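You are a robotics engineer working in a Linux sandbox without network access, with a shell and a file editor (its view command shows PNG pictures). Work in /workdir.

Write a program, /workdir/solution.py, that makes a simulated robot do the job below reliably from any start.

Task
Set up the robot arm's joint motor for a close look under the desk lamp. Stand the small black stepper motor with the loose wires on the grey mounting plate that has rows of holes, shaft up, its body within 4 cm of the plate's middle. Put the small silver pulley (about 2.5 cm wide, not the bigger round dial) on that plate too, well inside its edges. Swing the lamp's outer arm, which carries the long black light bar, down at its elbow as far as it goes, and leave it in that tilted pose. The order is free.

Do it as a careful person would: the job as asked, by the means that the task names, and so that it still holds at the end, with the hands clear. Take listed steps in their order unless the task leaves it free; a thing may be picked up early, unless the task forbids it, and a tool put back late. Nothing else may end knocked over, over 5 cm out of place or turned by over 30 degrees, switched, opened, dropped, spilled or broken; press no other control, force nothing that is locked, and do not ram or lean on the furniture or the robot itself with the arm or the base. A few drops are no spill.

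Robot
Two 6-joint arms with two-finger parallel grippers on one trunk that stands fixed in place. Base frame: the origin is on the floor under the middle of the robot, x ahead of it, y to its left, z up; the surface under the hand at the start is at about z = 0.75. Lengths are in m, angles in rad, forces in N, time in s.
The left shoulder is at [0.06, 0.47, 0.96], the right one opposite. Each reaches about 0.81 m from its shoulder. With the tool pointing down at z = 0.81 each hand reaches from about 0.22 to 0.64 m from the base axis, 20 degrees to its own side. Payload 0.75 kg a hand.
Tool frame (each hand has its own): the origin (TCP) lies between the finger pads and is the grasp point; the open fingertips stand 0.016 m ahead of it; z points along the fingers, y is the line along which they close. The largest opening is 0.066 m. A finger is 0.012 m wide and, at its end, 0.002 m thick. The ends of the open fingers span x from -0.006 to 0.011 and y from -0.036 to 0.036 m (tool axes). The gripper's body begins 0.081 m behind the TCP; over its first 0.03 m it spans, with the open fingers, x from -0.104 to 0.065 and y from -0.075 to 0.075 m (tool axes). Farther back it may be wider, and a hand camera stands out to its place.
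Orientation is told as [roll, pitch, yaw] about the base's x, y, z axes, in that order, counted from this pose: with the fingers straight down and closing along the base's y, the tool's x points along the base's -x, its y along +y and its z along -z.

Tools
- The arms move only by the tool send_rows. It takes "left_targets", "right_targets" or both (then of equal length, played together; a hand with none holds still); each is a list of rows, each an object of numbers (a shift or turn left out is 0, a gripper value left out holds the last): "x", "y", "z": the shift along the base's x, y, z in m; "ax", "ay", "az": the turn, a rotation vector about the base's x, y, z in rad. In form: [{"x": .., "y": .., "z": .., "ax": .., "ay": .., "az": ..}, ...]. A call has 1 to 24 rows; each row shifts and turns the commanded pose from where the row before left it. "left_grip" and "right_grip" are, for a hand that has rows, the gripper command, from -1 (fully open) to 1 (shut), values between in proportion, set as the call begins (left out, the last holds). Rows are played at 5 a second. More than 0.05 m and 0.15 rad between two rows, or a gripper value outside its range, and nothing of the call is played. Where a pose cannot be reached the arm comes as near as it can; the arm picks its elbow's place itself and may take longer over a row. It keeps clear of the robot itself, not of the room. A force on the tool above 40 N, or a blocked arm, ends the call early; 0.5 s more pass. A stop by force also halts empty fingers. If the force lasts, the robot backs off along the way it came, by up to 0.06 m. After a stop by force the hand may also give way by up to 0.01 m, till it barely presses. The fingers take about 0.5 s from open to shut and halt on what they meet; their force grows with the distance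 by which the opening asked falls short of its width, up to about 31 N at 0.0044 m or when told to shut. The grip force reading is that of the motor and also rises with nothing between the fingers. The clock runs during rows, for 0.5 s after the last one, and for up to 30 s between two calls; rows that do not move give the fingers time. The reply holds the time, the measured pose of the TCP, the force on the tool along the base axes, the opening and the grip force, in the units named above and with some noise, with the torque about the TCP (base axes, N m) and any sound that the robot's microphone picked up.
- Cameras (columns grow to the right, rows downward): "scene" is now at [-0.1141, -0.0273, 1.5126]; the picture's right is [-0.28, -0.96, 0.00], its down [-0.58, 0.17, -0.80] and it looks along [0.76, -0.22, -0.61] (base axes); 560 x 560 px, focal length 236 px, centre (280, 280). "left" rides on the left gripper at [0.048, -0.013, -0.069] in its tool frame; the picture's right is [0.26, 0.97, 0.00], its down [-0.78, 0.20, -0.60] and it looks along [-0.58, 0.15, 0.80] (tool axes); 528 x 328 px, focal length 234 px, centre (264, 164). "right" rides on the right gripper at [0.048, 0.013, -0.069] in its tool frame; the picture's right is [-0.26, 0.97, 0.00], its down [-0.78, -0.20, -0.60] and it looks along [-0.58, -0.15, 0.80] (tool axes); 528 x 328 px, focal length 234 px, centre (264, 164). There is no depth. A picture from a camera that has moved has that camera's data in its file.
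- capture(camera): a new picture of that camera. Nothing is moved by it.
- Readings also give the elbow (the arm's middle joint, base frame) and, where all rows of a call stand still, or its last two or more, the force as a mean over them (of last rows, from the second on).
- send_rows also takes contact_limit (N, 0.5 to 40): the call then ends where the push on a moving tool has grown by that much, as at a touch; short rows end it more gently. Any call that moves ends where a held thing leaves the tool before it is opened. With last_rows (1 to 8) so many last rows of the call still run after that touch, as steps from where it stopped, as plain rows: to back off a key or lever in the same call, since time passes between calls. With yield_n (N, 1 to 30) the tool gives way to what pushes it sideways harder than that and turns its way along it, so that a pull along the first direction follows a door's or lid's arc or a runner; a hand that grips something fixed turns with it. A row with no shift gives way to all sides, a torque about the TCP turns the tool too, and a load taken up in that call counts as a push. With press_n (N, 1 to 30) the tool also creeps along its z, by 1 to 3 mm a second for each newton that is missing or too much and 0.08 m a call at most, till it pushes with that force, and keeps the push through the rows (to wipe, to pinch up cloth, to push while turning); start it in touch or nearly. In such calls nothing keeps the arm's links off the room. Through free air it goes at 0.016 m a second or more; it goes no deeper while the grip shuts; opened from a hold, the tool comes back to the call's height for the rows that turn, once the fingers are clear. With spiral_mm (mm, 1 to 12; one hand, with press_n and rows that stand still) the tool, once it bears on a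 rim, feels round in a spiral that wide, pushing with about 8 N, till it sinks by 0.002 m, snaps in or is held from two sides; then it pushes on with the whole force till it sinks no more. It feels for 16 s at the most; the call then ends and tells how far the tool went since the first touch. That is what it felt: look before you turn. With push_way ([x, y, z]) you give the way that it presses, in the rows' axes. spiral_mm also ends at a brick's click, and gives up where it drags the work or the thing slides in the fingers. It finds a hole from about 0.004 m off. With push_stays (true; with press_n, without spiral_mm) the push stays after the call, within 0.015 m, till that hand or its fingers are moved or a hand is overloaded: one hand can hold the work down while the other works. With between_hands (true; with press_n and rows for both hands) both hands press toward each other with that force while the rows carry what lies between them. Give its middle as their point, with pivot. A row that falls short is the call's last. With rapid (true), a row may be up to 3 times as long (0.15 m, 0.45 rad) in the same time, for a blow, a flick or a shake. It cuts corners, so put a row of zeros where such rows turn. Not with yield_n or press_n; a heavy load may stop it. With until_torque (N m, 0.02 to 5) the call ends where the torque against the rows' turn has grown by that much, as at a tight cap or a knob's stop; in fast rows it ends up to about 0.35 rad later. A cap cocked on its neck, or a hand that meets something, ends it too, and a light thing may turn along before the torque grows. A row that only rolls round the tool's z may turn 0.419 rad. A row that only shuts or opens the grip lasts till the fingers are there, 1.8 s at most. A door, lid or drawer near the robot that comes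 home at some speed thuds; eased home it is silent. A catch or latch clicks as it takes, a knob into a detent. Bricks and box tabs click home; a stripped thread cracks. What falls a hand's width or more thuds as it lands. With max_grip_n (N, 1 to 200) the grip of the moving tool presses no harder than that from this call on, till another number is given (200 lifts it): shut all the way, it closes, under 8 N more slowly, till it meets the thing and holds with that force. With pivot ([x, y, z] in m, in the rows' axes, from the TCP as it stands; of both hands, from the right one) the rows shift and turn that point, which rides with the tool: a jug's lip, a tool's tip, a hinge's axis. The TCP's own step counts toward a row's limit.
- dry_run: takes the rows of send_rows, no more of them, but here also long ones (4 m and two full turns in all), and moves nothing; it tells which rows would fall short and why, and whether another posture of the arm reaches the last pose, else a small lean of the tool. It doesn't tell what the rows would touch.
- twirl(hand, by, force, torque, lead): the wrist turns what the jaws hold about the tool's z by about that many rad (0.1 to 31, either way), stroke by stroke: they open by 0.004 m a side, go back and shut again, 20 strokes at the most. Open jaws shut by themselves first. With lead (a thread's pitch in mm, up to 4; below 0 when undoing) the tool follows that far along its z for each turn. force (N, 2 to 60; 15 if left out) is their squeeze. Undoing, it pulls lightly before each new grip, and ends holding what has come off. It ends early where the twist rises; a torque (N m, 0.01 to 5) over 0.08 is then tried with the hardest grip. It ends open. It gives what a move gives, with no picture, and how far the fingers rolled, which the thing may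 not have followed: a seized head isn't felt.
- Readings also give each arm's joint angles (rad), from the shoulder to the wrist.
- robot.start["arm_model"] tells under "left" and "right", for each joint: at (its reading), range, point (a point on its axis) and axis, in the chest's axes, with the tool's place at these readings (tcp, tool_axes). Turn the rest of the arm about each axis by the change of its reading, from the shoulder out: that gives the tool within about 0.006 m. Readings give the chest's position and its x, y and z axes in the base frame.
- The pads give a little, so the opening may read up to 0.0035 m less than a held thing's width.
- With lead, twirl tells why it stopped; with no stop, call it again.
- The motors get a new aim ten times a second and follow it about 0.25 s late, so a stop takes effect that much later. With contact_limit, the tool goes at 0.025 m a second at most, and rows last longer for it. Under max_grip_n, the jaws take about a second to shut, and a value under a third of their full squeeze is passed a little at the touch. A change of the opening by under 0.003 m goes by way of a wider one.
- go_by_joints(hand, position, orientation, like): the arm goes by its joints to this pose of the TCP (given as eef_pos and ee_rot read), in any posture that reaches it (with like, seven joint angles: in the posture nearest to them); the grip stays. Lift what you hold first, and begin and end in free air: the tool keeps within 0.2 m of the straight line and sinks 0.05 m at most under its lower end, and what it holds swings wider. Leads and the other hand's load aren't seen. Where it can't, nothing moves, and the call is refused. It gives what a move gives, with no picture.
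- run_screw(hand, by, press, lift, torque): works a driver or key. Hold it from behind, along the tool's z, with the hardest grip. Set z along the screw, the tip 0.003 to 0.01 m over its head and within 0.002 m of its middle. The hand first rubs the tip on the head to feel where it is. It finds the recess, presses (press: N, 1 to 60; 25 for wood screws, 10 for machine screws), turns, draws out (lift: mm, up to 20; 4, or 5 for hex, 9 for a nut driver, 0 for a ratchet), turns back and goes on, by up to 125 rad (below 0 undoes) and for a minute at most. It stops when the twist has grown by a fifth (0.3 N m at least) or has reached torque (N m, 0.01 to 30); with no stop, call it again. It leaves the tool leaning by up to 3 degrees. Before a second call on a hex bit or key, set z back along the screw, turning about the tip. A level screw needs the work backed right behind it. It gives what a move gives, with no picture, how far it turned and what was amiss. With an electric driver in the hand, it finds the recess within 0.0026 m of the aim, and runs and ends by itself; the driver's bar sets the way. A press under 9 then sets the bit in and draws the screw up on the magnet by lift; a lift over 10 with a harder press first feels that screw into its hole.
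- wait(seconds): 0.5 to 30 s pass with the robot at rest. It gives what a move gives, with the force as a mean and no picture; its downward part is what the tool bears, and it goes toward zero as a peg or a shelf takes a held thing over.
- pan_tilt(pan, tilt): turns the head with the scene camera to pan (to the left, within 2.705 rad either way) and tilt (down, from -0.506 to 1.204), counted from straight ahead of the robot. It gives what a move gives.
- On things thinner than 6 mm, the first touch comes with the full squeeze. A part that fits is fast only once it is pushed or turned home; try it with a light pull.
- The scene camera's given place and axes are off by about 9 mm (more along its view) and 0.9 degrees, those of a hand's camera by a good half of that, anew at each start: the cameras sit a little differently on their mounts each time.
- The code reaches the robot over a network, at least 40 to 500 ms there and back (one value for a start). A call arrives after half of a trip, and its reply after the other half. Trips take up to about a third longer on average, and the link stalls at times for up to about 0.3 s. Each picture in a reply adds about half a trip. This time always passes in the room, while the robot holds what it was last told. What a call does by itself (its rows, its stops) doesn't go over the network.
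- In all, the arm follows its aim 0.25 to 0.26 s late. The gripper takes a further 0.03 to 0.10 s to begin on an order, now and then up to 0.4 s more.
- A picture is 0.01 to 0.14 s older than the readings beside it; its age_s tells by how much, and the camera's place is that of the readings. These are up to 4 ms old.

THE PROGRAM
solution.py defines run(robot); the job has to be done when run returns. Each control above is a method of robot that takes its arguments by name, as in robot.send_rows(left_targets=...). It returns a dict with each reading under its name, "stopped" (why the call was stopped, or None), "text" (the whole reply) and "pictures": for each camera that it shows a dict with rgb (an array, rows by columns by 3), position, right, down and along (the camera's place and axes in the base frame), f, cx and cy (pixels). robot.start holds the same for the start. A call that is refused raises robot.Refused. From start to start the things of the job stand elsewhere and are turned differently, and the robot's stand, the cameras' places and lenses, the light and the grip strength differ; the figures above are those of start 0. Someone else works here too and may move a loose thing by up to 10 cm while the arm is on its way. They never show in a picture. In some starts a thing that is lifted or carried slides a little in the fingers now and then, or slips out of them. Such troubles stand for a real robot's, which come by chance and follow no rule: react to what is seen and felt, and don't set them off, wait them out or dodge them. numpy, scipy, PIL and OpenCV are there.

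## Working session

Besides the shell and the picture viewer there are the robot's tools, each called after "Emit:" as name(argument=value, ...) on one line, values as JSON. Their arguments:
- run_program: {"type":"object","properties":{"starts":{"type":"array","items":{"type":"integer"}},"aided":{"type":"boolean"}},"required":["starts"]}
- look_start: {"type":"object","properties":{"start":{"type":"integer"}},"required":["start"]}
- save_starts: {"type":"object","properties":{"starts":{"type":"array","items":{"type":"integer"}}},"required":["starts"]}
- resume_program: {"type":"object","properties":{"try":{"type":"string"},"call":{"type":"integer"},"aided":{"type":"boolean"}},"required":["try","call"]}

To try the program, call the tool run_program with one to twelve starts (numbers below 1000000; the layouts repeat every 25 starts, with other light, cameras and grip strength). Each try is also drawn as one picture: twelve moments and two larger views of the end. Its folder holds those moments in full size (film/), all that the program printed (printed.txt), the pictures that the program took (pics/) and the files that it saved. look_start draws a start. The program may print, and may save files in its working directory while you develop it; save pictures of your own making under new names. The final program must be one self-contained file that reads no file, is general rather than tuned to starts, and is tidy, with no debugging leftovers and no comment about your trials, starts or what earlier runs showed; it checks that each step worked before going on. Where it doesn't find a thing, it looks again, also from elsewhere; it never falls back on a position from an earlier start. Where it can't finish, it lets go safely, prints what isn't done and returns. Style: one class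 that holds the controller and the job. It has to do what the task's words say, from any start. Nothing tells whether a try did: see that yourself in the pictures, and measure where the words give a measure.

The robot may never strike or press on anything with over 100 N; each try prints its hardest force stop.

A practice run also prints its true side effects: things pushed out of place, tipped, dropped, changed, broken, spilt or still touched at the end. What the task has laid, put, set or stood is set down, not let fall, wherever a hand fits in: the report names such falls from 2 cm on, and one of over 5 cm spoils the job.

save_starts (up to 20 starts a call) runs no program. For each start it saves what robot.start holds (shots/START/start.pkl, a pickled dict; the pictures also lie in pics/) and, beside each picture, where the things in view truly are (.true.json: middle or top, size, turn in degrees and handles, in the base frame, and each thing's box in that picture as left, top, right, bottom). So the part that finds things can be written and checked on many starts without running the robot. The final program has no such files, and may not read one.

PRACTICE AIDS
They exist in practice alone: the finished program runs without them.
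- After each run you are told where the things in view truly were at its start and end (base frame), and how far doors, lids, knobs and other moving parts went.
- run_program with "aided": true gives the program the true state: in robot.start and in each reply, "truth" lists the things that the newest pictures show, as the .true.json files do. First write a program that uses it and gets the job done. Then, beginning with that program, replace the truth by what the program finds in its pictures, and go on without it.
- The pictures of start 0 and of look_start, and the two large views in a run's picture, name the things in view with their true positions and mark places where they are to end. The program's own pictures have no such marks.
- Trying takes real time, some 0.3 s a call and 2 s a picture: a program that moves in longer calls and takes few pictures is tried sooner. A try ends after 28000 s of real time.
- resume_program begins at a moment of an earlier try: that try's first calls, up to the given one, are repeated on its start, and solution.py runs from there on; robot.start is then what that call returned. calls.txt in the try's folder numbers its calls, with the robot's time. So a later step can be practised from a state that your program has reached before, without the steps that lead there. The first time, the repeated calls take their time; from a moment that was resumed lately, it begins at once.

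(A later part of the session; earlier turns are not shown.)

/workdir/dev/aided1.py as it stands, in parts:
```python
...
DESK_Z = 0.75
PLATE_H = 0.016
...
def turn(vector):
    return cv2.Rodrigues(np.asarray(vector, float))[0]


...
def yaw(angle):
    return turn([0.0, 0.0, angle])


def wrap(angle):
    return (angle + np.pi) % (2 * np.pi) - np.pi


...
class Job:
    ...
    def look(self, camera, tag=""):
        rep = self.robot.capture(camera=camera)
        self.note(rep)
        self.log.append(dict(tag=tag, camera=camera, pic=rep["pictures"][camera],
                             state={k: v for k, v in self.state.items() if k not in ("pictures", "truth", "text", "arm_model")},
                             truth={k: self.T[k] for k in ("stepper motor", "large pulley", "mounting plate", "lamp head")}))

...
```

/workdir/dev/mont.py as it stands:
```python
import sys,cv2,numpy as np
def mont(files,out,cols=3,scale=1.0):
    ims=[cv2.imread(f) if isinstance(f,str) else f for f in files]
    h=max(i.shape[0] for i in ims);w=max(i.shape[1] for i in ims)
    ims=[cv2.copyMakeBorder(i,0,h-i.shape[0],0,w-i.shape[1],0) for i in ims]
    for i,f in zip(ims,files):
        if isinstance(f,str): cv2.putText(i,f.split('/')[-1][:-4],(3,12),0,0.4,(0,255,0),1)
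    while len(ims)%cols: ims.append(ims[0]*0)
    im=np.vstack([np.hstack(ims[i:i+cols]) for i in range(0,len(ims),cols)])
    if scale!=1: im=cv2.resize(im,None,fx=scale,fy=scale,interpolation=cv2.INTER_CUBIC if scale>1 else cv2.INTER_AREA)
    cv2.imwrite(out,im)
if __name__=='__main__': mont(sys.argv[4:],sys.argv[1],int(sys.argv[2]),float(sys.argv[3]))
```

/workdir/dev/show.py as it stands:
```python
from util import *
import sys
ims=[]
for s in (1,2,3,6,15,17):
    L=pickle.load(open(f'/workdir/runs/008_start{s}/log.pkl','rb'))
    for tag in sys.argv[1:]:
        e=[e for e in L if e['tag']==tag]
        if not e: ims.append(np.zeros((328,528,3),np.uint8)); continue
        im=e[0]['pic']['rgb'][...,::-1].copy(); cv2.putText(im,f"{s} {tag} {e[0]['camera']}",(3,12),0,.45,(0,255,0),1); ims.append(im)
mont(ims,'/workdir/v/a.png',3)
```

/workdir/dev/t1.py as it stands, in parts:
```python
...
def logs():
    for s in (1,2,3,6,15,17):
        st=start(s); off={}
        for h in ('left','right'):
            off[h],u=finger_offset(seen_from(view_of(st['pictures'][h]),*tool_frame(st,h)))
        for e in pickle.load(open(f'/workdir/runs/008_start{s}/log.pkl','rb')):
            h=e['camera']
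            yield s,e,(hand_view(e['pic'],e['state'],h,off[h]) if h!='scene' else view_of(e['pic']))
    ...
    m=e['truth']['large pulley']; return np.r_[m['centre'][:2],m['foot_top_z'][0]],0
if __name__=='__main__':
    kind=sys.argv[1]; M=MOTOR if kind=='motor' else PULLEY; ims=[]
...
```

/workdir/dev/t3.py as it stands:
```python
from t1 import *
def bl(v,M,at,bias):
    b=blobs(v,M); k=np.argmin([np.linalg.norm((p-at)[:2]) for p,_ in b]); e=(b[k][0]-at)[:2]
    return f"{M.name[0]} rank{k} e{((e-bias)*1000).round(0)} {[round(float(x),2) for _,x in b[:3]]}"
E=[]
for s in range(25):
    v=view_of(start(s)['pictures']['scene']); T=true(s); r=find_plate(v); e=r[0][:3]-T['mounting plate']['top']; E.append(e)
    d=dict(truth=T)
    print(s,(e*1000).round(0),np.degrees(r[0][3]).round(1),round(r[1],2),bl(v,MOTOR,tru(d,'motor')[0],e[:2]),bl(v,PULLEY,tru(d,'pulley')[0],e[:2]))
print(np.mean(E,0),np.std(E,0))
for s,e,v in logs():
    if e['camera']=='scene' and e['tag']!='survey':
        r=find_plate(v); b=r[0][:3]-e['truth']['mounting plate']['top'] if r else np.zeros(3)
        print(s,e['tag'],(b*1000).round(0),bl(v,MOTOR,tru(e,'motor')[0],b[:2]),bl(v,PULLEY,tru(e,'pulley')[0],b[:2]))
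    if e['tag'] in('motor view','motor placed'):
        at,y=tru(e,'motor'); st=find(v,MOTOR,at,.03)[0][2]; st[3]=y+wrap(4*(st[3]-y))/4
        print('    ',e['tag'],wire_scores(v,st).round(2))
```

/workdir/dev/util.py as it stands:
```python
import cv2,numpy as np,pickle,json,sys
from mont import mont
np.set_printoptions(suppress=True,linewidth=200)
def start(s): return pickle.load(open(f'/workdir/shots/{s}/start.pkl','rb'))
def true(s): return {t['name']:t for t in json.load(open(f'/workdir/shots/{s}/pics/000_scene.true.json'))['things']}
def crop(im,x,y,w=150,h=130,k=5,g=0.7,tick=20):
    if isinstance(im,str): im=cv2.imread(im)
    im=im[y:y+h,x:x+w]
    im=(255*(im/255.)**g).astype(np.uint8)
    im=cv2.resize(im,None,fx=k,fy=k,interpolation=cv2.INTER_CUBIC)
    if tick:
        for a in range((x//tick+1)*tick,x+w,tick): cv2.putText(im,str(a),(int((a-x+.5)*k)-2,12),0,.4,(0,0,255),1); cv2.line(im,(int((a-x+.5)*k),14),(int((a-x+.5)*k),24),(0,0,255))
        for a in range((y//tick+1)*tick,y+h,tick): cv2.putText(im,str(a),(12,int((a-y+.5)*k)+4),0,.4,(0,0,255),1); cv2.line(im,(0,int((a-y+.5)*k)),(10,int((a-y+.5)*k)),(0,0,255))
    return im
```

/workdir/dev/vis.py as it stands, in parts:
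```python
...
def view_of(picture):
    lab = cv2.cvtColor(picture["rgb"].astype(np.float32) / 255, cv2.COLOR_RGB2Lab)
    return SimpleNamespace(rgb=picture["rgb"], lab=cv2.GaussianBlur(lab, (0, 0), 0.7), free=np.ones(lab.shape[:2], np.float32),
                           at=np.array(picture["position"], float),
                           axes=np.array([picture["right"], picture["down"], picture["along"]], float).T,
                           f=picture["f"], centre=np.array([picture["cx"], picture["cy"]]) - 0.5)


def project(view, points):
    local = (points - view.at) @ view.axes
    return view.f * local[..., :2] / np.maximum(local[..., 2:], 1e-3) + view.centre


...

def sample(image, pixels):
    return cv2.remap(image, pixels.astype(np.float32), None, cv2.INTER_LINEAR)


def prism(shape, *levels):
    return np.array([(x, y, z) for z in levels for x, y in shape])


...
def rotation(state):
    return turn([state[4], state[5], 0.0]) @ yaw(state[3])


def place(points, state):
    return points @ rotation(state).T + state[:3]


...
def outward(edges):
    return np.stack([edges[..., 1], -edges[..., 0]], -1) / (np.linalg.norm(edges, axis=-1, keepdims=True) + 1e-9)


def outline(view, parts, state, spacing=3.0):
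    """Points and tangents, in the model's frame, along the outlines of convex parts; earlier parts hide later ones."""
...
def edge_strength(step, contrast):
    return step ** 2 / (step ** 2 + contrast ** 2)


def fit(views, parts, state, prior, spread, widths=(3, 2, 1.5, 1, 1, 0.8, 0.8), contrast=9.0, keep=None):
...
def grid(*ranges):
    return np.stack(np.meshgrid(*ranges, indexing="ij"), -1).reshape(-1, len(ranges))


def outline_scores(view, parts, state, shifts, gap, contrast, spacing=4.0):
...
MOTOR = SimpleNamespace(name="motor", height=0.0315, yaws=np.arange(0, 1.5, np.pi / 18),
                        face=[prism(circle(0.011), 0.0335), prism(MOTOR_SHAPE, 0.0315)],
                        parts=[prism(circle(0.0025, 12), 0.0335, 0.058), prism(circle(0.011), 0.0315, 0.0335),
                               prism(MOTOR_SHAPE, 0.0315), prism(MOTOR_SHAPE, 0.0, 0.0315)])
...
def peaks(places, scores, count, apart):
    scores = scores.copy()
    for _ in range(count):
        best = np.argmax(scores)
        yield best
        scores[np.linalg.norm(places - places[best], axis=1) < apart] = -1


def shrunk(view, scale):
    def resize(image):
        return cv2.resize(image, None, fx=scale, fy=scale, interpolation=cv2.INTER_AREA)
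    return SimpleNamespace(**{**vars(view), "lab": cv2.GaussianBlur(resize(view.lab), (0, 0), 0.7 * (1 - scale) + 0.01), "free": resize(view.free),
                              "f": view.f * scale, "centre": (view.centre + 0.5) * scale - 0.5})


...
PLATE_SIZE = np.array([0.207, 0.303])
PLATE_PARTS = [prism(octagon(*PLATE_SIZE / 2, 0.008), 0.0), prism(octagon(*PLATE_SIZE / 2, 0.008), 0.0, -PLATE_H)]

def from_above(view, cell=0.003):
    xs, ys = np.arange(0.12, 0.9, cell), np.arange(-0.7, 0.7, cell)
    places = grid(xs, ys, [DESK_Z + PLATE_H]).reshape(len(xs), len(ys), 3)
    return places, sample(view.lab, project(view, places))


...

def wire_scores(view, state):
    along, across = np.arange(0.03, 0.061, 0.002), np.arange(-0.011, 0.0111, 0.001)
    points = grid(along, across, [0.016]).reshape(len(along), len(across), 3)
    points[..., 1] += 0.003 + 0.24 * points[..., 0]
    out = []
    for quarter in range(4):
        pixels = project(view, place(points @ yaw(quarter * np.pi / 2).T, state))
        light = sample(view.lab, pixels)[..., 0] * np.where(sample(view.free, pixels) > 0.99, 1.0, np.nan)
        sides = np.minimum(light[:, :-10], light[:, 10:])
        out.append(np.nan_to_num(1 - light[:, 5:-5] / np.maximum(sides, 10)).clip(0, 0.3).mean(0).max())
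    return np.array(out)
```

View /workdir/v/a.png

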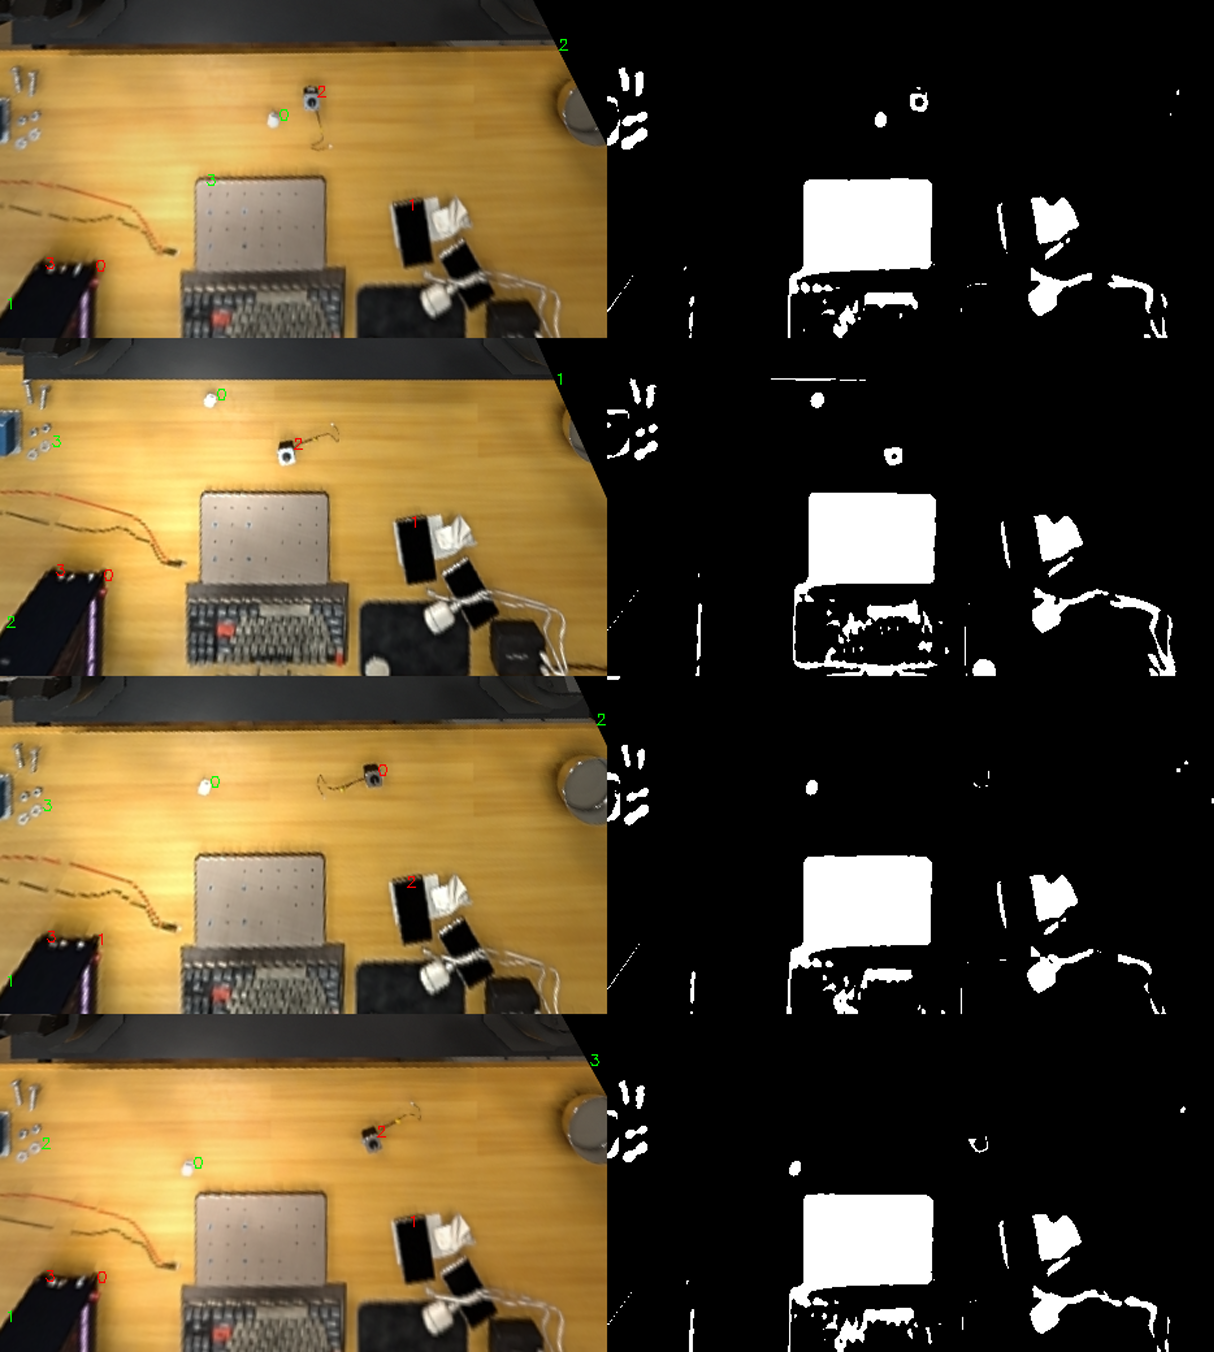

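```bash
cd /workdir/dev; python - <<'E'
s=open('vis.py').read()
i=s.index('def from_above'); j=s.index('def wire_scores')
s=s[:i]+'''def from_above(view):
    """The desk as a map in 3 mm cells: their places, their colours and how unlike wood they are."""
    xs, ys = np.arange(0.12, 0.9, 0.003), np.arange(-0.7, 0.7, 0.003)
    places = grid(xs, ys, [DESK_Z + PLATE_H]).reshape(len(xs), len(ys), 3)
    lab = sample(view.lab, project(view, places))
    wood = np.median(lab[lab[..., 2] > 25], axis=0)
    return places, lab / wood[0], np.clip(2.8 - 4 * lab[..., 2] / wood[2], 0, 1)


def find_plate(view):
    places, lab, odd = from_above(view)
    grey = cv2.morphologyEx(((odd > 0.5) & (lab[..., 0] > 0.72)).astype(np.uint8), cv2.MORPH_OPEN, np.ones((9, 9)))
    grey = cv2.drawContours(grey, cv2.findContours(grey, cv2.RETR_EXTERNAL, cv2.CHAIN_APPROX_SIMPLE)[0], -1, 1, -1)
    count, labels = cv2.connectedComponents(cv2.morphologyEx(grey, cv2.MORPH_OPEN, cv2.getStructuringElement(cv2.MORPH_ELLIPSE, (25, 25))))
    best = None
    for label in range(1, count):
        middle, size, angle = cv2.minAreaRect(places[labels == label][:, :2].astype(np.float32))
        if np.abs(np.sort(size) - PLATE_SIZE).max() < 0.04:
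            start = np.r_[middle, DESK_Z + PLATE_H, wrap(2 * np.radians(angle + 90 * (size[0] > size[1]))) / 2, 0, 0]
            state, support = fit([view], PLATE_PARTS, start, start, np.array([0.05, 0.05, 0.004, 0.1, 0.01, 0.01]))
            if best is None or support > best[1]:
                best = state, support
    return best


def inside_plate(plate, places):
    return (PLATE_SIZE / 2 - np.abs((places - plate[:3]) @ yaw(plate[3]))[..., :2]).min(-1)


def blobs(view, model, plate):
    places, lab, odd = from_above(view)
    light = np.clip(130 * lab[..., 0], 0, 255).astype(np.uint8)
    light = light / np.maximum(cv2.medianBlur(light, 31), 90.0)
    odd = np.where(inside_plate(plate, places) > -0.006, np.clip(8 * np.abs(light - 1) - 0.4, 0, 1), odd)
    dark = odd * (light < 0.8)
    def mean(image, low, high):
        r = np.linalg.norm(grid(*[np.arange(-20, 21) * 0.003] * 2), axis=1).reshape(41, 41)
        ring = (r >= low) & (r < high)
        return cv2.filter2D(image, -1, ring / ring.sum())
    if model is MOTOR:
        scores = 0.6 * mean(odd, 0, 0.018) + 0.4 * mean(dark, 0, 0.022) - 1.5 * mean(odd, 0.035, 0.05)
    else:
        scores = mean(odd - dark, 0, 0.011) - 1.5 * mean(odd, 0.022, 0.035) - mean(dark, 0, 0.015)
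    places, scores = places.reshape(-1, 3), scores.ravel()
    return [(places[k], scores[k]) for k in peaks(places, scores, 4, 0.04)]


'''+s[j:]
open('vis.py','w').write(s)
s=open('t3.py').read().replace('blobs(v,M)','blobs(v,M,r[0])')
open('t3.py','w').write(s)
E
export OMP_NUM_THREADS=1 OPENBLAS_NUM_THREADS=1; time python t3.py
```

```text
0 [13. -3.  1.] 0.5 0.84 m rank0 e[-7. -0.] [0.82, 0.49, 0.38] p rank0 e[-7. -0.] [1.0, 0.72, 0.65]
1 [10.  5. -2.] -0.4 0.85 m rank0 e[-7. -1.] [0.81, 0.53, 0.49] p rank0 e[-5.  6.] [1.0, 0.76, 0.54]
2 [15. -5. -0.] 0.5 0.87 m rank0 e[-0.  2.] [0.96, 0.48, 0.46] p rank0 e[-4.  2.] [1.0, 0.74, 0.58]
3 [14. -2.  2.] 0.1 0.82 m rank0 e[-5.  0.] [0.9, 0.58, 0.47] p rank0 e[-2. -1.] [1.0, 0.76, 0.64]
4 [23. -1.  1.] 0.1 0.83 m rank0 e[-5.  2.] [0.95, 0.5, 0.35] p rank0 e[-9.  4.] [1.0, 0.78, 0.76]
5 [  0. -13.  -2.] -0.2 0.83 m rank0 e[-2.  1.] [0.88, 0.64, 0.53] p rank0 e[-6.  3.] [1.0, 0.76, 0.66]
6 [ 2. 22. -2.] -0.2 0.84 m rank0 e[ 9. -5.] [0.56, 0.34, 0.33] p rank0 e[-2. -4.] [1.0, 0.76, 0.6]
7 [-9. 19. -5.] 0.5 0.79 m rank0 e[-3. -5.] [0.94, 0.53, 0.47] p rank0 e[-6.  2.] [1.0, 0.74, 0.6]
8 [-4. 31. -1.] 0.1 0.84 m rank0 e[-6. -7.] [0.9, 0.55, 0.49] p rank0 e[-6. -1.] [1.0, 0.73, 0.62]
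9 [-10. -11.  -3.] -0.5 0.84 m rank0 e[-2.  1.] [0.79, 0.45, 0.4] p rank0 e[-6.  3.] [0.99, 0.75, 0.6]
10 [ 2. -1. -1.] -0.8 0.86 m rank0 e[1. 2.] [0.95, 0.47, 0.32] p rank0 e[-7.  5.] [1.0, 0.75, 0.65]
11 [-9.  2. -4.] -0.2 0.8 m rank0 e[ 1. -3.] [0.9, 0.52, 0.33] p rank0 e[-3.  7.] [1.0, 0.72, 0.64]
12 [ 8.  5. -0.] -0.8 0.87 m rank0 e[-3.  3.] [0.84, 0.49, 0.36] p rank0 e[-9.  2.] [1.0, 0.75, 0.58]
13 [3. 7. 0.] -0.1 0.88 m rank0 e[-1.  1.] [0.86, 0.52, 0.34] p rank0 e[-6.  1.] [1.0, 0.75, 0.57]
14 [ 3. 11.  3.] -0.3 0.81 m rank0 e[-2.  2.] [0.98, 0.49, 0.38] p rank0 e[-6. -2.] [1.0, 0.76, 0.67]
15 [-3.  7.  0.] 0.3 0.85 m rank0 e[-7.  1.] [0.94, 0.46, 0.38] p rank0 e[-2. -3.] [0.98, 0.74, 0.64]
16 [-12.  18.   1.] -1.3 0.84 m rank0 e[6. 7.] [0.98, 0.51, 0.4] p rank0 e[-10.   4.] [1.0, 0.74, 0.63]
17 [14. -7.  1.] -0.1 0.8 m rank0 e[-2.  4.] [0.88, 0.51, 0.36] p rank0 e[-7.  2.] [1.0, 0.58, 0.5]
18 [ 9. 13.  2.] 0.0 0.81 m rank0 e[-5.  0.] [0.95, 0.51, 0.48] p rank0 e[-9. -1.] [1.0, 0.75, 0.53]
19 [-7. 16. -4.] -1.4 0.78 m rank0 e[-1. -2.] [0.8, 0.4, 0.34] p rank0 e[-11.   6.] [1.0, 0.68, 0.61]
20 [14. 12.  0.] -0.1 0.85 m rank0 e[-0. -1.] [0.93, 0.46, 0.32] p rank0 e[-6. -1.] [1.0, 0.73, 0.68]
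21 [-4. -9. -1.] -0.8 0.87 m rank0 e[-5.  2.] [0.86, 0.55, 0.51] p rank0 e[-7.  6.] [1.0, 0.71, 0.42]
22 [8. 3. 3.] -0.8 0.8 m rank0 e[1. 8.] [0.95, 0.47, 0.44] p rank0 e[-9.  2.] [1.0, 0.76, 0.69]
23 [-16.   7.  -6.] 0.6 0.79 m rank0 e[-3. -5.] [0.84, 0.49, 0.36] p rank0 e[-0.  2.] [1.0, 0.74, 0.54]
24 [ 5. -8. -1.] -1.0 0.85 m rank0 e[1. 6.] [0.82, 0.57, 0.55] p rank0 e[-8.  6.] [1.0, 0.77, 0.68]
[ 0.002796    0.0047748  -0.00074622] [0.00985115 0.01093084 0.00236721]
1 after pulley [ 9.  6. -2.] m rank0 e[-7. -1.] [0.81, 0.57, 0.53] p rank0 e[-191. -433.] [0.75, 0.63, 0.54]
     motor view [0.3  0.   0.01 0.  ]
     motor placed [0.26 0.04 0.06 0.  ]
1 after motor [10.  5. -2.] m rank0 e[4. 4.] [0.65, 0.57, 0.52] p rank0 e[-192. -435.] [0.75, 0.55, 0.55]
1 end [10.  6. -1.] m rank0 e[1. 4.] [0.6, 0.58, 0.51] p rank1 e[12. -1.] [0.76, 0.67, 0.58]
2 after pulley [15. -5.  0.] m rank0 e[-0.  2.] [0.96, 0.56, 0.54] p rank0 e[-187. -440.] [0.74, 0.6, 0.55]
     motor view [0.27 0.01 0.01 0.  ]
     motor placed [0.3 0.  0.  0. ]
     motor view [0.3 0.  0.  0. ]
     motor placed [0.2  0.   0.05 0.  ]
2 after motor [15. -5. -0.] m rank0 e[6. 6.] [0.58, 0.55, 0.47] p rank0 e[-187. -440.] [0.74, 0.6, 0.56]
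2 end [15. -5. -0.] m rank0 e[0. 9.] [0.52, 0.48, 0.45] p rank0 e[17. -2.] [0.87, 0.68, 0.57]
3 after pulley [14. -2.  2.] m rank0 e[-5.  0.] [0.9, 0.6, 0.56] p rank0 e[-191. -449.] [0.75, 0.63, 0.6]
     motor view [0.3 0.  0.  0. ]
     motor placed [0.26 0.   0.   0.  ]
     motor view [0.3 0.  0.  0. ]
     motor placed [0.24 0.04 0.02 0.  ]
3 after motor [14. -2.  2.] m rank0 e[15.  5.] [0.65, 0.6, 0.55] p rank0 e[-191. -449.] [0.76, 0.64, 0.61]
3 end [15. -2.  2.] m rank1 e[3. 2.] [0.62, 0.59, 0.44] p rank2 e[18. -5.] [0.77, 0.68, 0.66]
6 after pulley [ 2. 22. -2.] m rank0 e[ 9. -5.] [0.56, 0.51, 0.43] p rank0 e[-2. -4.] [1.0, 0.76, 0.61]
     motor view [0.3  0.   0.01 0.06]
     motor placed [0.3 0.  0.  0. ]
     motor view [0.3 0.  0.  0. ]
     motor placed [0.24 0.04 0.06 0.  ]
6 after motor [ 2. 22. -2.] m rank0 e[4. 6.] [0.67, 0.5, 0.44] p rank0 e[-2. -4.] [1.0, 0.75, 0.62]
6 end [ 2. 21. -2.] m rank0 e[-2.  7.] [0.56, 0.52, 0.39] p rank0 e[-2. -0.] [1.0, 0.75, 0.62]
15 after pulley [-3.  7.  0.] m rank0 e[-7.  1.] [0.94, 0.39, 0.37] p rank1 e[16. -8.] [0.58, 0.54, 0.47]
     motor view [0.3  0.01 0.   0.  ]
     motor placed [0.28 0.   0.01 0.01]
     motor view [0.3  0.   0.01 0.  ]
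     motor placed [0.22 0.   0.09 0.  ]
15 after motor [-3.  7.  0.] m rank0 e[16.  0.] [0.76, 0.41, 0.4] p rank2 e[ 7. -2.] [0.62, 0.48, 0.48]Traceback (most recent call last):
  File "/workdir/dev/t3.py", line 14, in <module>
    print(s,e['tag'],(b*1000).round(0),bl(v,MOTOR,tru(e,'motor')[0],b[:2]),bl(v,PULLEY,tru(e,'pulley')[0],b[:2]))
                                       ~~^^^^^^^^^^^^^^^^^^^^^^^^^^^^^^^^^
  File "/workdir/dev/t3.py", line 3, in bl
    b=blobs(v,M,r[0]); k=np.argmin([np.linalg.norm((p-at)[:2]) for p,_ in b]); e=(b[k][0]-at)[:2]
                ~^^^
TypeError: 'NoneType' object is not subscriptable

real	0m24.690s
user	0m24.128s
sys	0m1.826s
```

```bash
cd /workdir/dev; cat > t5.py <<'E'
from util import *
ims=[]
for s in (1,3,15):
    L=pickle.load(open(f'/workdir/runs/008_start{s}/log.pkl','rb'))
    for tag in ('survey','after motor','end'):
        e=[e for e in L if e['tag']==tag][0]
        ims.append(crop(e['pic']['rgb'][...,::-1].copy(),200,160,220,200,k=2.4,g=.8,tick=0))
mont(ims,'/workdir/v/b.png',3)
E
python t5.py; python show.py "lamp view1" "lamp view2" "lamp left"; python -c "
import cv2; im=cv2.imread('../v/a.png'); cv2.imwrite('../v/a.png',im[:328*4])"
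```

```text
(no output)
```

View /workdir/v/b.png

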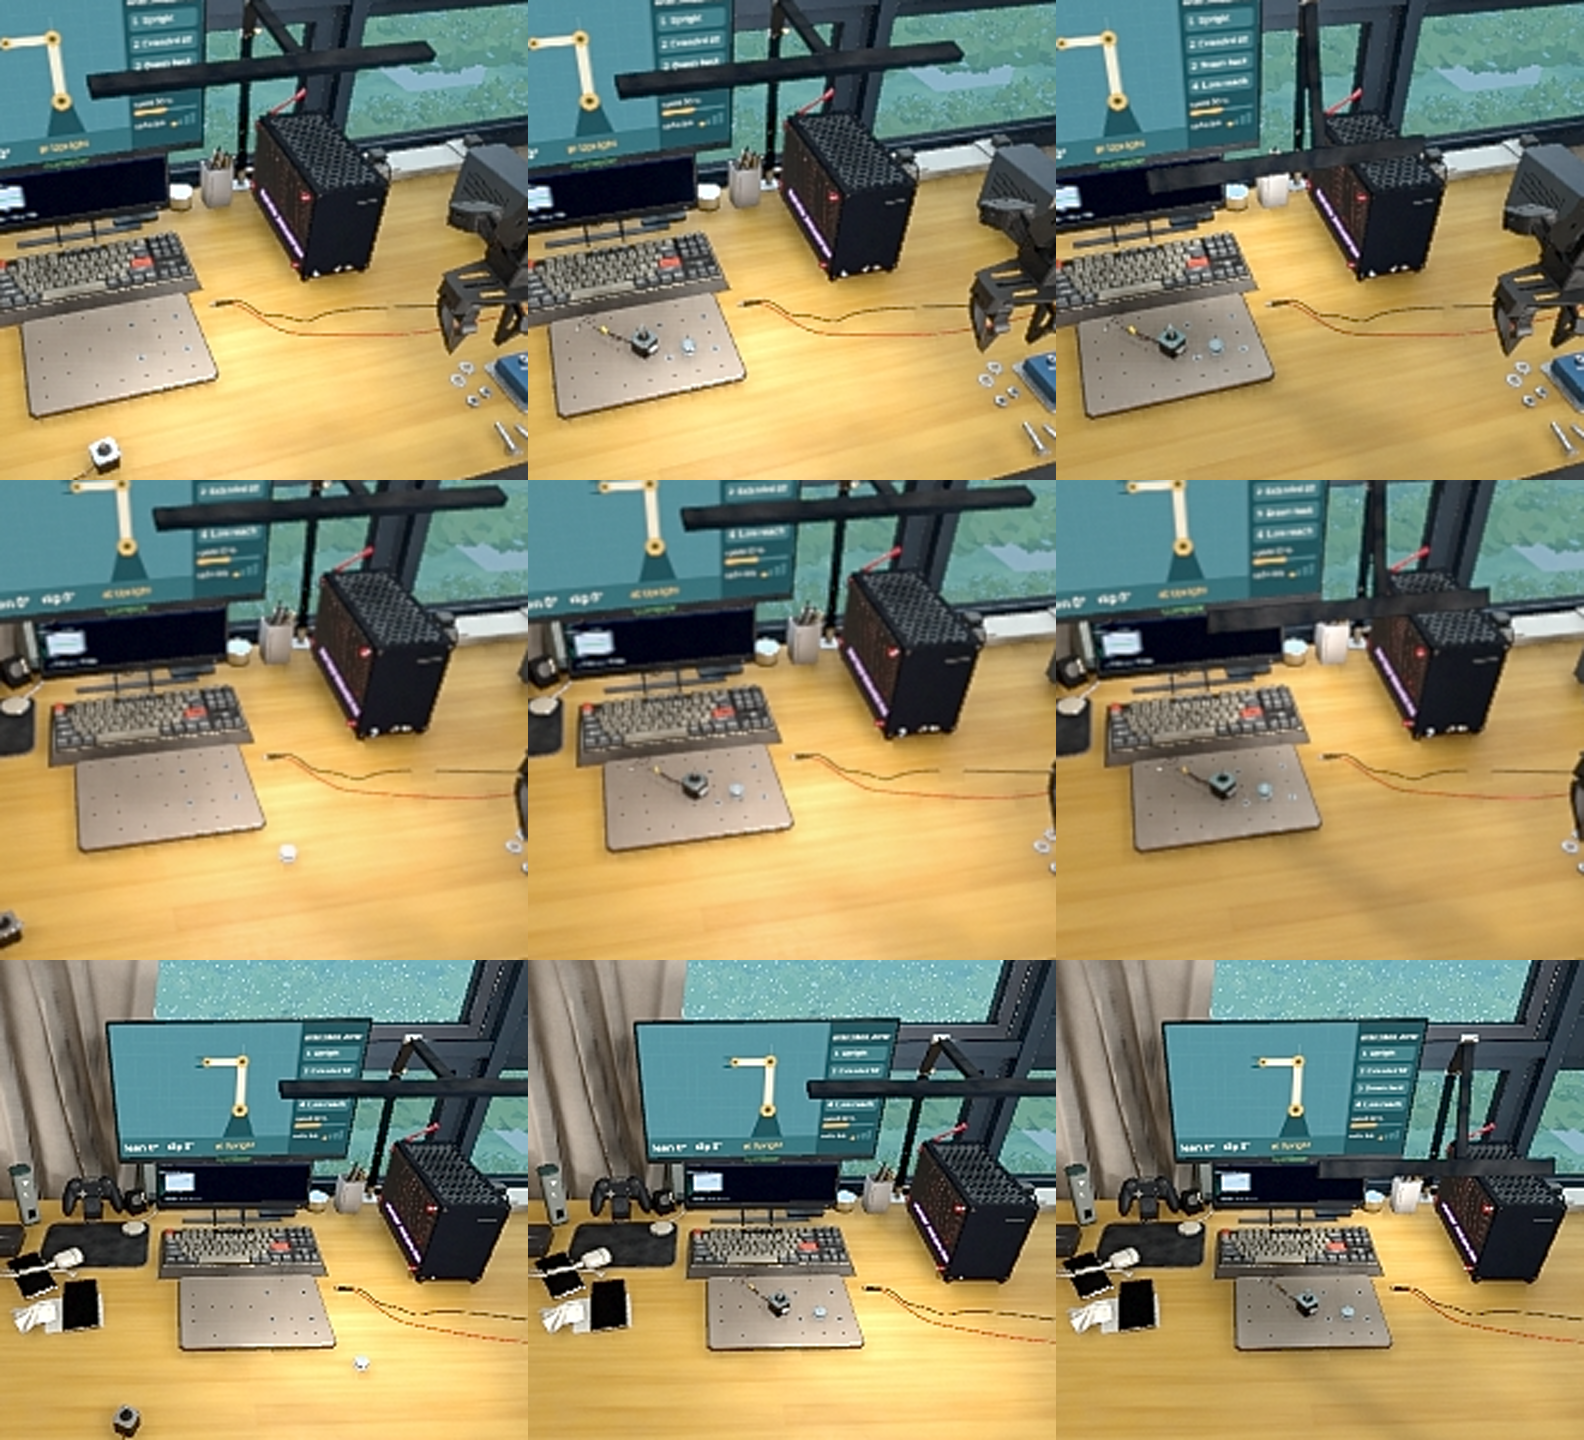

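View /workdir/v/a.png

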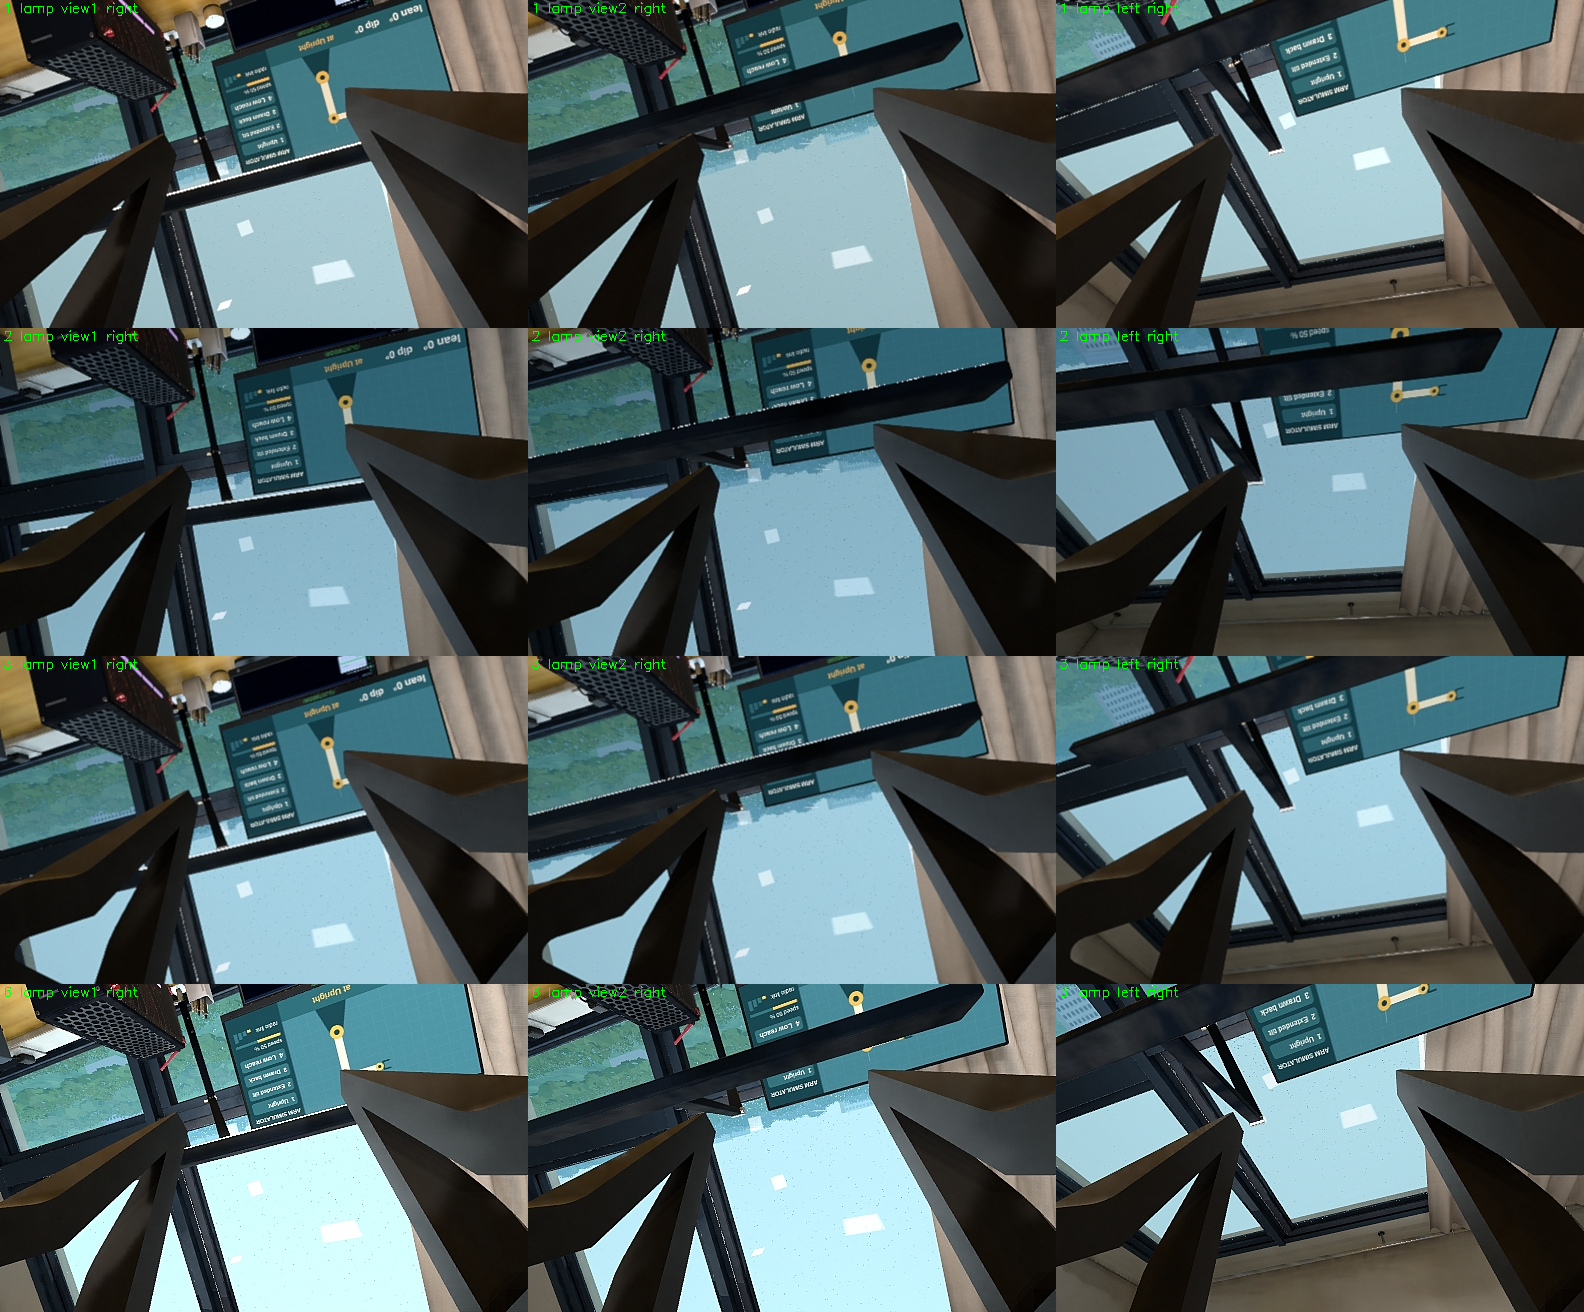

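```bash
cd /workdir/dev; cat > t6.py <<'E'
from t1 import *
import itertools
def bar(l,d,h): return [prism([(a*d/2,b*l/2) for a in(1,-1) for b in(1,-1)],-h/2,h/2)]
def darkscore(view,parts,state,shifts,gap):
    points,tangents=outline(view,parts,state,4.0)
    px=project(view,place(points,state)+shifts[:,None]); n=outward(project(view,place(points+tangents,state)+shifts[:,None])-px)
    L=view.lab[...,0].copy(); o,i=sample(L,px+gap*n),sample(L,px-gap*n)
    return (edge_strength(np.maximum(o-i,0),10)*(i<25)).mean(1)
def tb(T): L=T['lamp head']; return np.array([L['pivot'][0]-.218,L['handles'][0][1]-.07,1.251])
if __name__=='__main__':
  V=[(view_of(start(s)['pictures']['scene']),tb(true(s))) for s in range(25)]
  print({true(s)['lamp head']['now'] for s in range(25)})
  r=np.arange(-.03,.031,.004); S=grid(r,r,r)
  for dims in [(.45,.035,.012),(.43,.035,.012),(.42,.035,.012),(.42,.03,.012),(.42,.04,.012),(.42,.035,.018),(.40,.035,.012)]:
    E=[];U=[]
    for v,b in V:
        s0=np.r_[b+S[darkscore(v,bar(*dims),np.r_[b,0,0,0],S,1.5).argmax()],0,0,0]
        st,u=fit([v],bar(*dims),s0,s0,np.array([.03,.03,.03,.015,.015,.01]),(1.5,1,1,.8,.8)); E.append(st[:3]-b);U.append(u)
    print(dims,(np.mean(E,0)*1000).round(),(np.std(E,0)*1000).round(),np.mean(U).round(3),np.min(U).round(2))
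E
export OMP_NUM_THREADS=1 OPENBLAS_NUM_THREADS=1; time python t6.py
```

```text
{-25.0}
(0.45, 0.035, 0.012) [21. -3. -6.] [ 7. 18.  9.] 0.677 0.61
(0.43, 0.035, 0.012) [25.  1. -7.] [11. 14.  9.] 0.702 0.63
(0.42, 0.035, 0.012) [29.  3. -9.] [13. 15. 11.] 0.727 0.65
(0.42, 0.03, 0.012) [18.  4. -5.] [14. 14. 11.] 0.643 0.57
(0.42, 0.04, 0.012) [ 37.   1. -12.] [ 9. 13. 10.] 0.742 0.66
(0.42, 0.035, 0.018) [ 46.  -1. -15.] [11. 14. 10.] 0.567 0.39
(0.4, 0.035, 0.012) [10. 10. -1.] [8. 9. 9.] 0.752 0.69
real	0m20.728s
user	0m19.042s
sys	0m2.610s
```

```bash
cd /workdir/dev; sed -i 's/for dims in .*/for dims in [(.4,.035,.012),(.39,.035,.012),(.395,.037,.01),(.395,.04,.01),(.395,.04,.008),(.395,.044,.008),(.385,.04,.01),(.38,.04,.01)]:/' t6.py; export OMP_NUM_THREADS=1 OPENBLAS_NUM_THREADS=1; time python t6.py
```

```text
{-25.0}
(0.4, 0.035, 0.012) [10. 10. -1.] [8. 9. 9.] 0.752 0.69
(0.39, 0.035, 0.012) [-4. 16.  4.] [8. 9. 9.] 0.756 0.7
(0.395, 0.037, 0.01) [-1. 14.  3.] [8. 9. 9.] 0.731 0.65
(0.395, 0.04, 0.01) [ 3. 13.  2.] [8. 9. 9.] 0.746 0.69
(0.395, 0.04, 0.008) [-5. 15.  4.] [ 9.  8. 10.] 0.698 0.61
(0.395, 0.044, 0.008) [ 1. 13.  2.] [9. 9. 9.] 0.735 0.67
(0.385, 0.04, 0.01) [-10.  18.   7.] [11. 10. 10.] 0.744 0.7
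(0.38, 0.04, 0.01) [-15.  21.   9.] [14. 10. 12.] 0.739 0.7
real	0m24.823s
user	0m23.364s
sys	0m2.519s
```

```bash
cd /workdir/dev; cat > t7.py <<'E'
from t6 import *
BAR=bar(.393,.038,.011)
def find_bar(v,plate):
    r=np.arange(-.25,.251,.025); S=grid(r,r,np.arange(-.2,.2,.005)); c=np.r_[plate[:3]+[0,0,.5],plate[3],0,0]
    sc=darkscore(v,BAR,c,S,2.); out=[]
    for k in peaks(S,sc,3,.1):
        r=np.arange(-.04,.041,.005); S2=S[k]+grid(r,r,r); s2=darkscore(v,BAR,c,S2,1.5)
        s0=c+np.r_[S2[s2.argmax()],0,0,0]
        st,u=fit([v],BAR,s0,s0,np.array([.03,.03,.03,.015,.015,.01]),(1.5,1,1,.8,.8)); out.append((s2.max(),u,st))
    return sorted(out,key=lambda o:-o[0])
for s in range(25):
    v=view_of(start(s)['pictures']['scene']); b=tb(true(s))+[0,.013,0]; o=find_bar(v,find_plate(v)[0])
    print(s,[(round(float(a),2),round(u,2).item(),((st[:3]-b)*1000).round().tolist()) for a,u,st in o[:2]])
for s,e,v in logs():
    P=np.array(e['truth']['mounting plate']['top'])
    if e['tag']=='survey': plate=find_plate(v)[0]; B=find_bar(v,plate)[0][2]; print(s,'scene',((plate[:3]-P)*1000).round())
    if e['tag'] in ('end','after motor'):
        pv=B[:3]+[.218,0,.007]; A=np.radians(np.arange(-4,64,.5))
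        sc=[darkscore(v,BAR,np.r_[pv+turn([0,-a,0])@(B[:3]-pv),B[3],0,-a],grid([0],[-.004,0,.004],[0]),1.5).max() for a in A]
        print('   ',e['tag'],[(np.degrees(A[k]).round(1).item(),round(float(sc[k]),2)) for k in peaks(A[:,None],np.array(sc),2,.1)])
    if e['tag'] in ('pulley view','pulley carried','pulley placed','motor placed','motor carried') and e['camera']=='right':
        r=np.arange(-.05,.051,.004); S=grid(r,r,[0]); c=shrunk(v,.5)
        s0=plate+np.r_[S[outline_scores(c,PLATE_PARTS[:1],plate,S,2.5,10.).argmax()],0,0,0]
        sp=np.array([.03,.03,.02,.06,.06,.06])
        st,u=fit([c],PLATE_PARTS,s0,s0,sp,(4,3,3,2,2,1.5,1)); st,u=fit([v],PLATE_PARTS,st,s0,sp,(2,1.5,1,1))
        tcp=np.array(e['state']['right_eef_pos']); cor=tcp+yaw(plate[3])@rotation(st).T@(st[:3]-tcp)
        print('   ',e['tag'].ljust(15),((st[:3]-P)*1000).round(),np.degrees(st[3:]).round(1),((cor-P)*1000).round(),round(u,2))
E
export OMP_NUM_THREADS=1 OPENBLAS_NUM_THREADS=1; sed -i 's/^def sample(image, pixels):/def sample(image, pixels):\n    if len(pixels) > 30000: return np.concatenate([sample(image, pixels[:30000]), sample(image, pixels[30000:])])/' vis.py; time python t7.py
```

```text
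0 [(0.75, 0.74, [6.0, 3.0, 10.0]), (0.72, 0.57, [136.0, -7.0, -41.0])]
1 [(0.77, 0.76, [8.0, 2.0, -4.0]), (0.74, 0.76, [6.0, 2.0, -3.0])]
2 [(0.8, 0.74, [6.0, -0.0, 7.0]), (0.73, 0.62, [57.0, -5.0, -12.0])]
3 [(0.76, 0.7, [3.0, 1.0, 14.0]), (0.71, 0.65, [-28.0, 4.0, 26.0])]
4 [(0.78, 0.77, [9.0, 4.0, 9.0]), (0.74, 0.65, [69.0, -7.0, -13.0])]
5 [(0.76, 0.74, [-2.0, -12.0, 1.0]), (0.7, 0.65, [54.0, -18.0, -21.0])]
6 [(0.78, 0.75, [11.0, 11.0, -9.0]), (0.74, 0.67, [85.0, -47.0, -40.0])]
7 [(0.78, 0.75, [6.0, 14.0, -5.0]), (0.74, 0.72, [64.0, 10.0, -29.0])]
8 [(0.75, 0.76, [-0.0, 21.0, -0.0]), (0.7, 0.66, [56.0, 17.0, -22.0])]
9 [(0.79, 0.77, [20.0, -16.0, -11.0]), (0.79, 0.79, [-5.0, -11.0, -1.0])]
10 [(0.78, 0.77, [-3.0, -2.0, 0.0]), (0.72, 0.68, [47.0, -7.0, -19.0])]
11 [(0.77, 0.74, [0.0, -0.0, -9.0]), (0.75, 0.71, [45.0, -34.0, -28.0])]
12 [(0.79, 0.78, [4.0, 1.0, 2.0]), (0.73, 0.69, [56.0, -4.0, -18.0])]
13 [(0.77, 0.77, [-5.0, 5.0, 5.0]), (0.69, 0.6, [83.0, -2.0, -30.0])]
14 [(0.77, 0.75, [-3.0, 2.0, 11.0]), (0.73, 0.7, [40.0, -32.0, -6.0])]
15 [(0.79, 0.74, [-13.0, 8.0, 13.0]), (0.76, 0.7, [3.0, -5.0, 7.0])]
16 [(0.78, 0.74, [6.0, 4.0, -6.0]), (0.74, 0.69, [49.0, -46.0, -26.0])]
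17 [(0.76, 0.75, [4.0, -5.0, 12.0]), (0.74, 0.72, [31.0, -29.0, 2.0])]
18 [(0.75, 0.72, [-6.0, 11.0, 14.0]), (0.7, 0.68, [-41.0, 16.0, 26.0])]
19 [(0.75, 0.74, [7.0, 1.0, -20.0]), (0.67, 0.43, [200.0, -16.0, -99.0])]
20 [(0.78, 0.75, [11.0, 6.0, 1.0]), (0.72, 0.65, [87.0, -1.0, -29.0])]
21 [(0.78, 0.76, [-5.0, -10.0, 1.0]), (0.71, 0.63, [86.0, -20.0, -37.0])]
22 [(0.76, 0.72, [-17.0, 3.0, 19.0]), (0.71, 0.63, [25.0, -1.0, 4.0])]
23 [(0.77, 0.77, [-3.0, 6.0, -7.0]), (0.73, 0.67, [61.0, 1.0, -33.0])]
24 [(0.78, 0.76, [-2.0, -6.0, 4.0]), (0.71, 0.66, [53.0, -12.0, -18.0])]
1 scene [ 9.  6. -2.]
    pulley view     [ 23.   8. -24.] [ 0.9 -4.7 -1.9] [ 21.  13. -22.] 0.68
    pulley carried  [35.  2. -3.] [ 0.1 -0.7  1.8] [36.  2.  0.] 0.25
    pulley placed   [-5. -0.  1.] [ 0.8 -2.5 -3.8] [-9.  2.  1.] 0.6
    motor carried   [57. 38. -4.] [-2.7 -0.6 -0.8] [55. 41. -4.] 0.07
    motor placed    [59.  2. -1.] [-1.8  0.9  2.1] [61.  3.  3.] 0.18
    after motor [(0.0, 0.77), (34.5, 0.21)]
    end [(50.0, 0.31), (56.0, 0.27)]
2 scene [15. -4.  0.]
    pulley view     [18. -4.  0.] [-2.7  2.1 -1.6] [  6.   8. -13.] 0.55
    pulley carried  [70.  5.  6.] [-1.1  2.   1.3] [68.  7.  5.] 0.15
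    pulley placed   [ 9.  1. -4.] [-2.9  2.4 -4.4] [ -4.   1. -13.] 0.82
    motor carried   [57. 26. -4.] [-1.9  2.2 -3.1] [53. 27. -8.] 0.1
    motor placed    [4. 5. 1.] [-2.8  2.6 -0.9] [ 0.  5. -2.] 0.64
    after motor [(0.0, 0.76), (41.5, 0.18)]
    end [(53.0, 0.29), (63.0, 0.26)]
3 scene [14. -2.  2.]
    pulley view     [  5.  -8. -11.] [ 1.7  0.6 -2. ] [  5. -15. -20.] 0.32
    pulley view     [-2. -7. -7.] [ 2.7  0.5 -0.5] [  5. -20. -11.] 0.35
    pulley carried  [ 76.  -4. -12.] [ 0.7  1.5 -0.7] [ 76.  -6. -15.] 0.15
    pulley placed   [  2.  -5. -13.] [ 0.7  4.  -7.6] [-11. -13. -27.] 0.4
    motor carried   [66. 37. -3.] [-1.1 -0.2 -1.4] [64. 39. -4.] 0.08
    motor placed    [71.  1. -1.] [-1.3  1.3  1.3] [72.  2.  1.] 0.17
    after motor [(0.0, 0.76), (44.5, 0.18)]
    end [(56.0, 0.25), (63.5, 0.23)]
6 scene [ 2. 22. -2.]
    pulley view     [-26. -16.   3.] [-1.3 -1.6  0. ] [-27.  -6.   4.] 0.54
    pulley carried  [28.  2. -3.] [1.1 0.1 1.5] [31.  1. -1.] 0.51
    pulley placed   [-7.  4. -3.] [-0.5 -0.1  0.3] [-7.  5. -2.] 0.73
    motor carried   [41. 73.  2.] [0.5 0.1 0.2] [42. 72.  2.] 0.14
    motor placed    [ 1. -1. -5.] [0.1 0.1 0.2] [ 2. -1. -5.] 0.78
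    after motor [(0.0, 0.76), (36.5, 0.19)]
    end [(63.5, 0.25), (46.0, 0.24)]
15 scene [-3.  7.  0.]
    pulley view     [  9.  10. -16.] [-0.3  0.  -1.7] [  3.  12. -22.] 0.67
    pulley carried  [33.  9.  6.] [0.2 0.8 1.6] [33.  9.  7.] 0.26
    pulley placed   [-12.   3.   0.] [-1.  -0.4 -0.5] [-15.   5.   1.] 0.73
    motor carried   [48. 14. -6.] [-1.7 -0.9 -2.4] [46. 17. -8.] 0.25
    motor placed    [ 5. -1. -6.] [1.  0.3 1.1] [ 7. -2. -5.] 0.79
    after motor [(0.0, 0.76), (47.0, 0.18)]
    end [(54.5, 0.33), (61.0, 0.29)]
17 scene [14. -7.  1.]
    pulley view     [  3.  -3. -11.] [ 4.5 -0.5 -6.2] [ -5. -21. -36.] 0.64
    pulley carried  [-27.   7.   1.] [ 1.7 -1.1  0.8] [-24.   7.   3.] 0.75
    pulley placed   [16.  4.  3.] [ 0.1 -2.2  1.6] [19.  7.  9.] 0.34
    motor carried   [57. 15.  2.] [-3.6  0.6 -0.9] [55. 19.  1.] 0.11
    motor placed    [ 6. 15. 10.] [ 2.4 -1.3  2. ] [11. 14. 13.] 0.51
    after motor [(0.0, 0.77), (42.0, 0.14)]
    end [(56.0, 0.28), (62.0, 0.25)]
real	1m6.680s
user	0m57.375s
sys	0m12.785s
```

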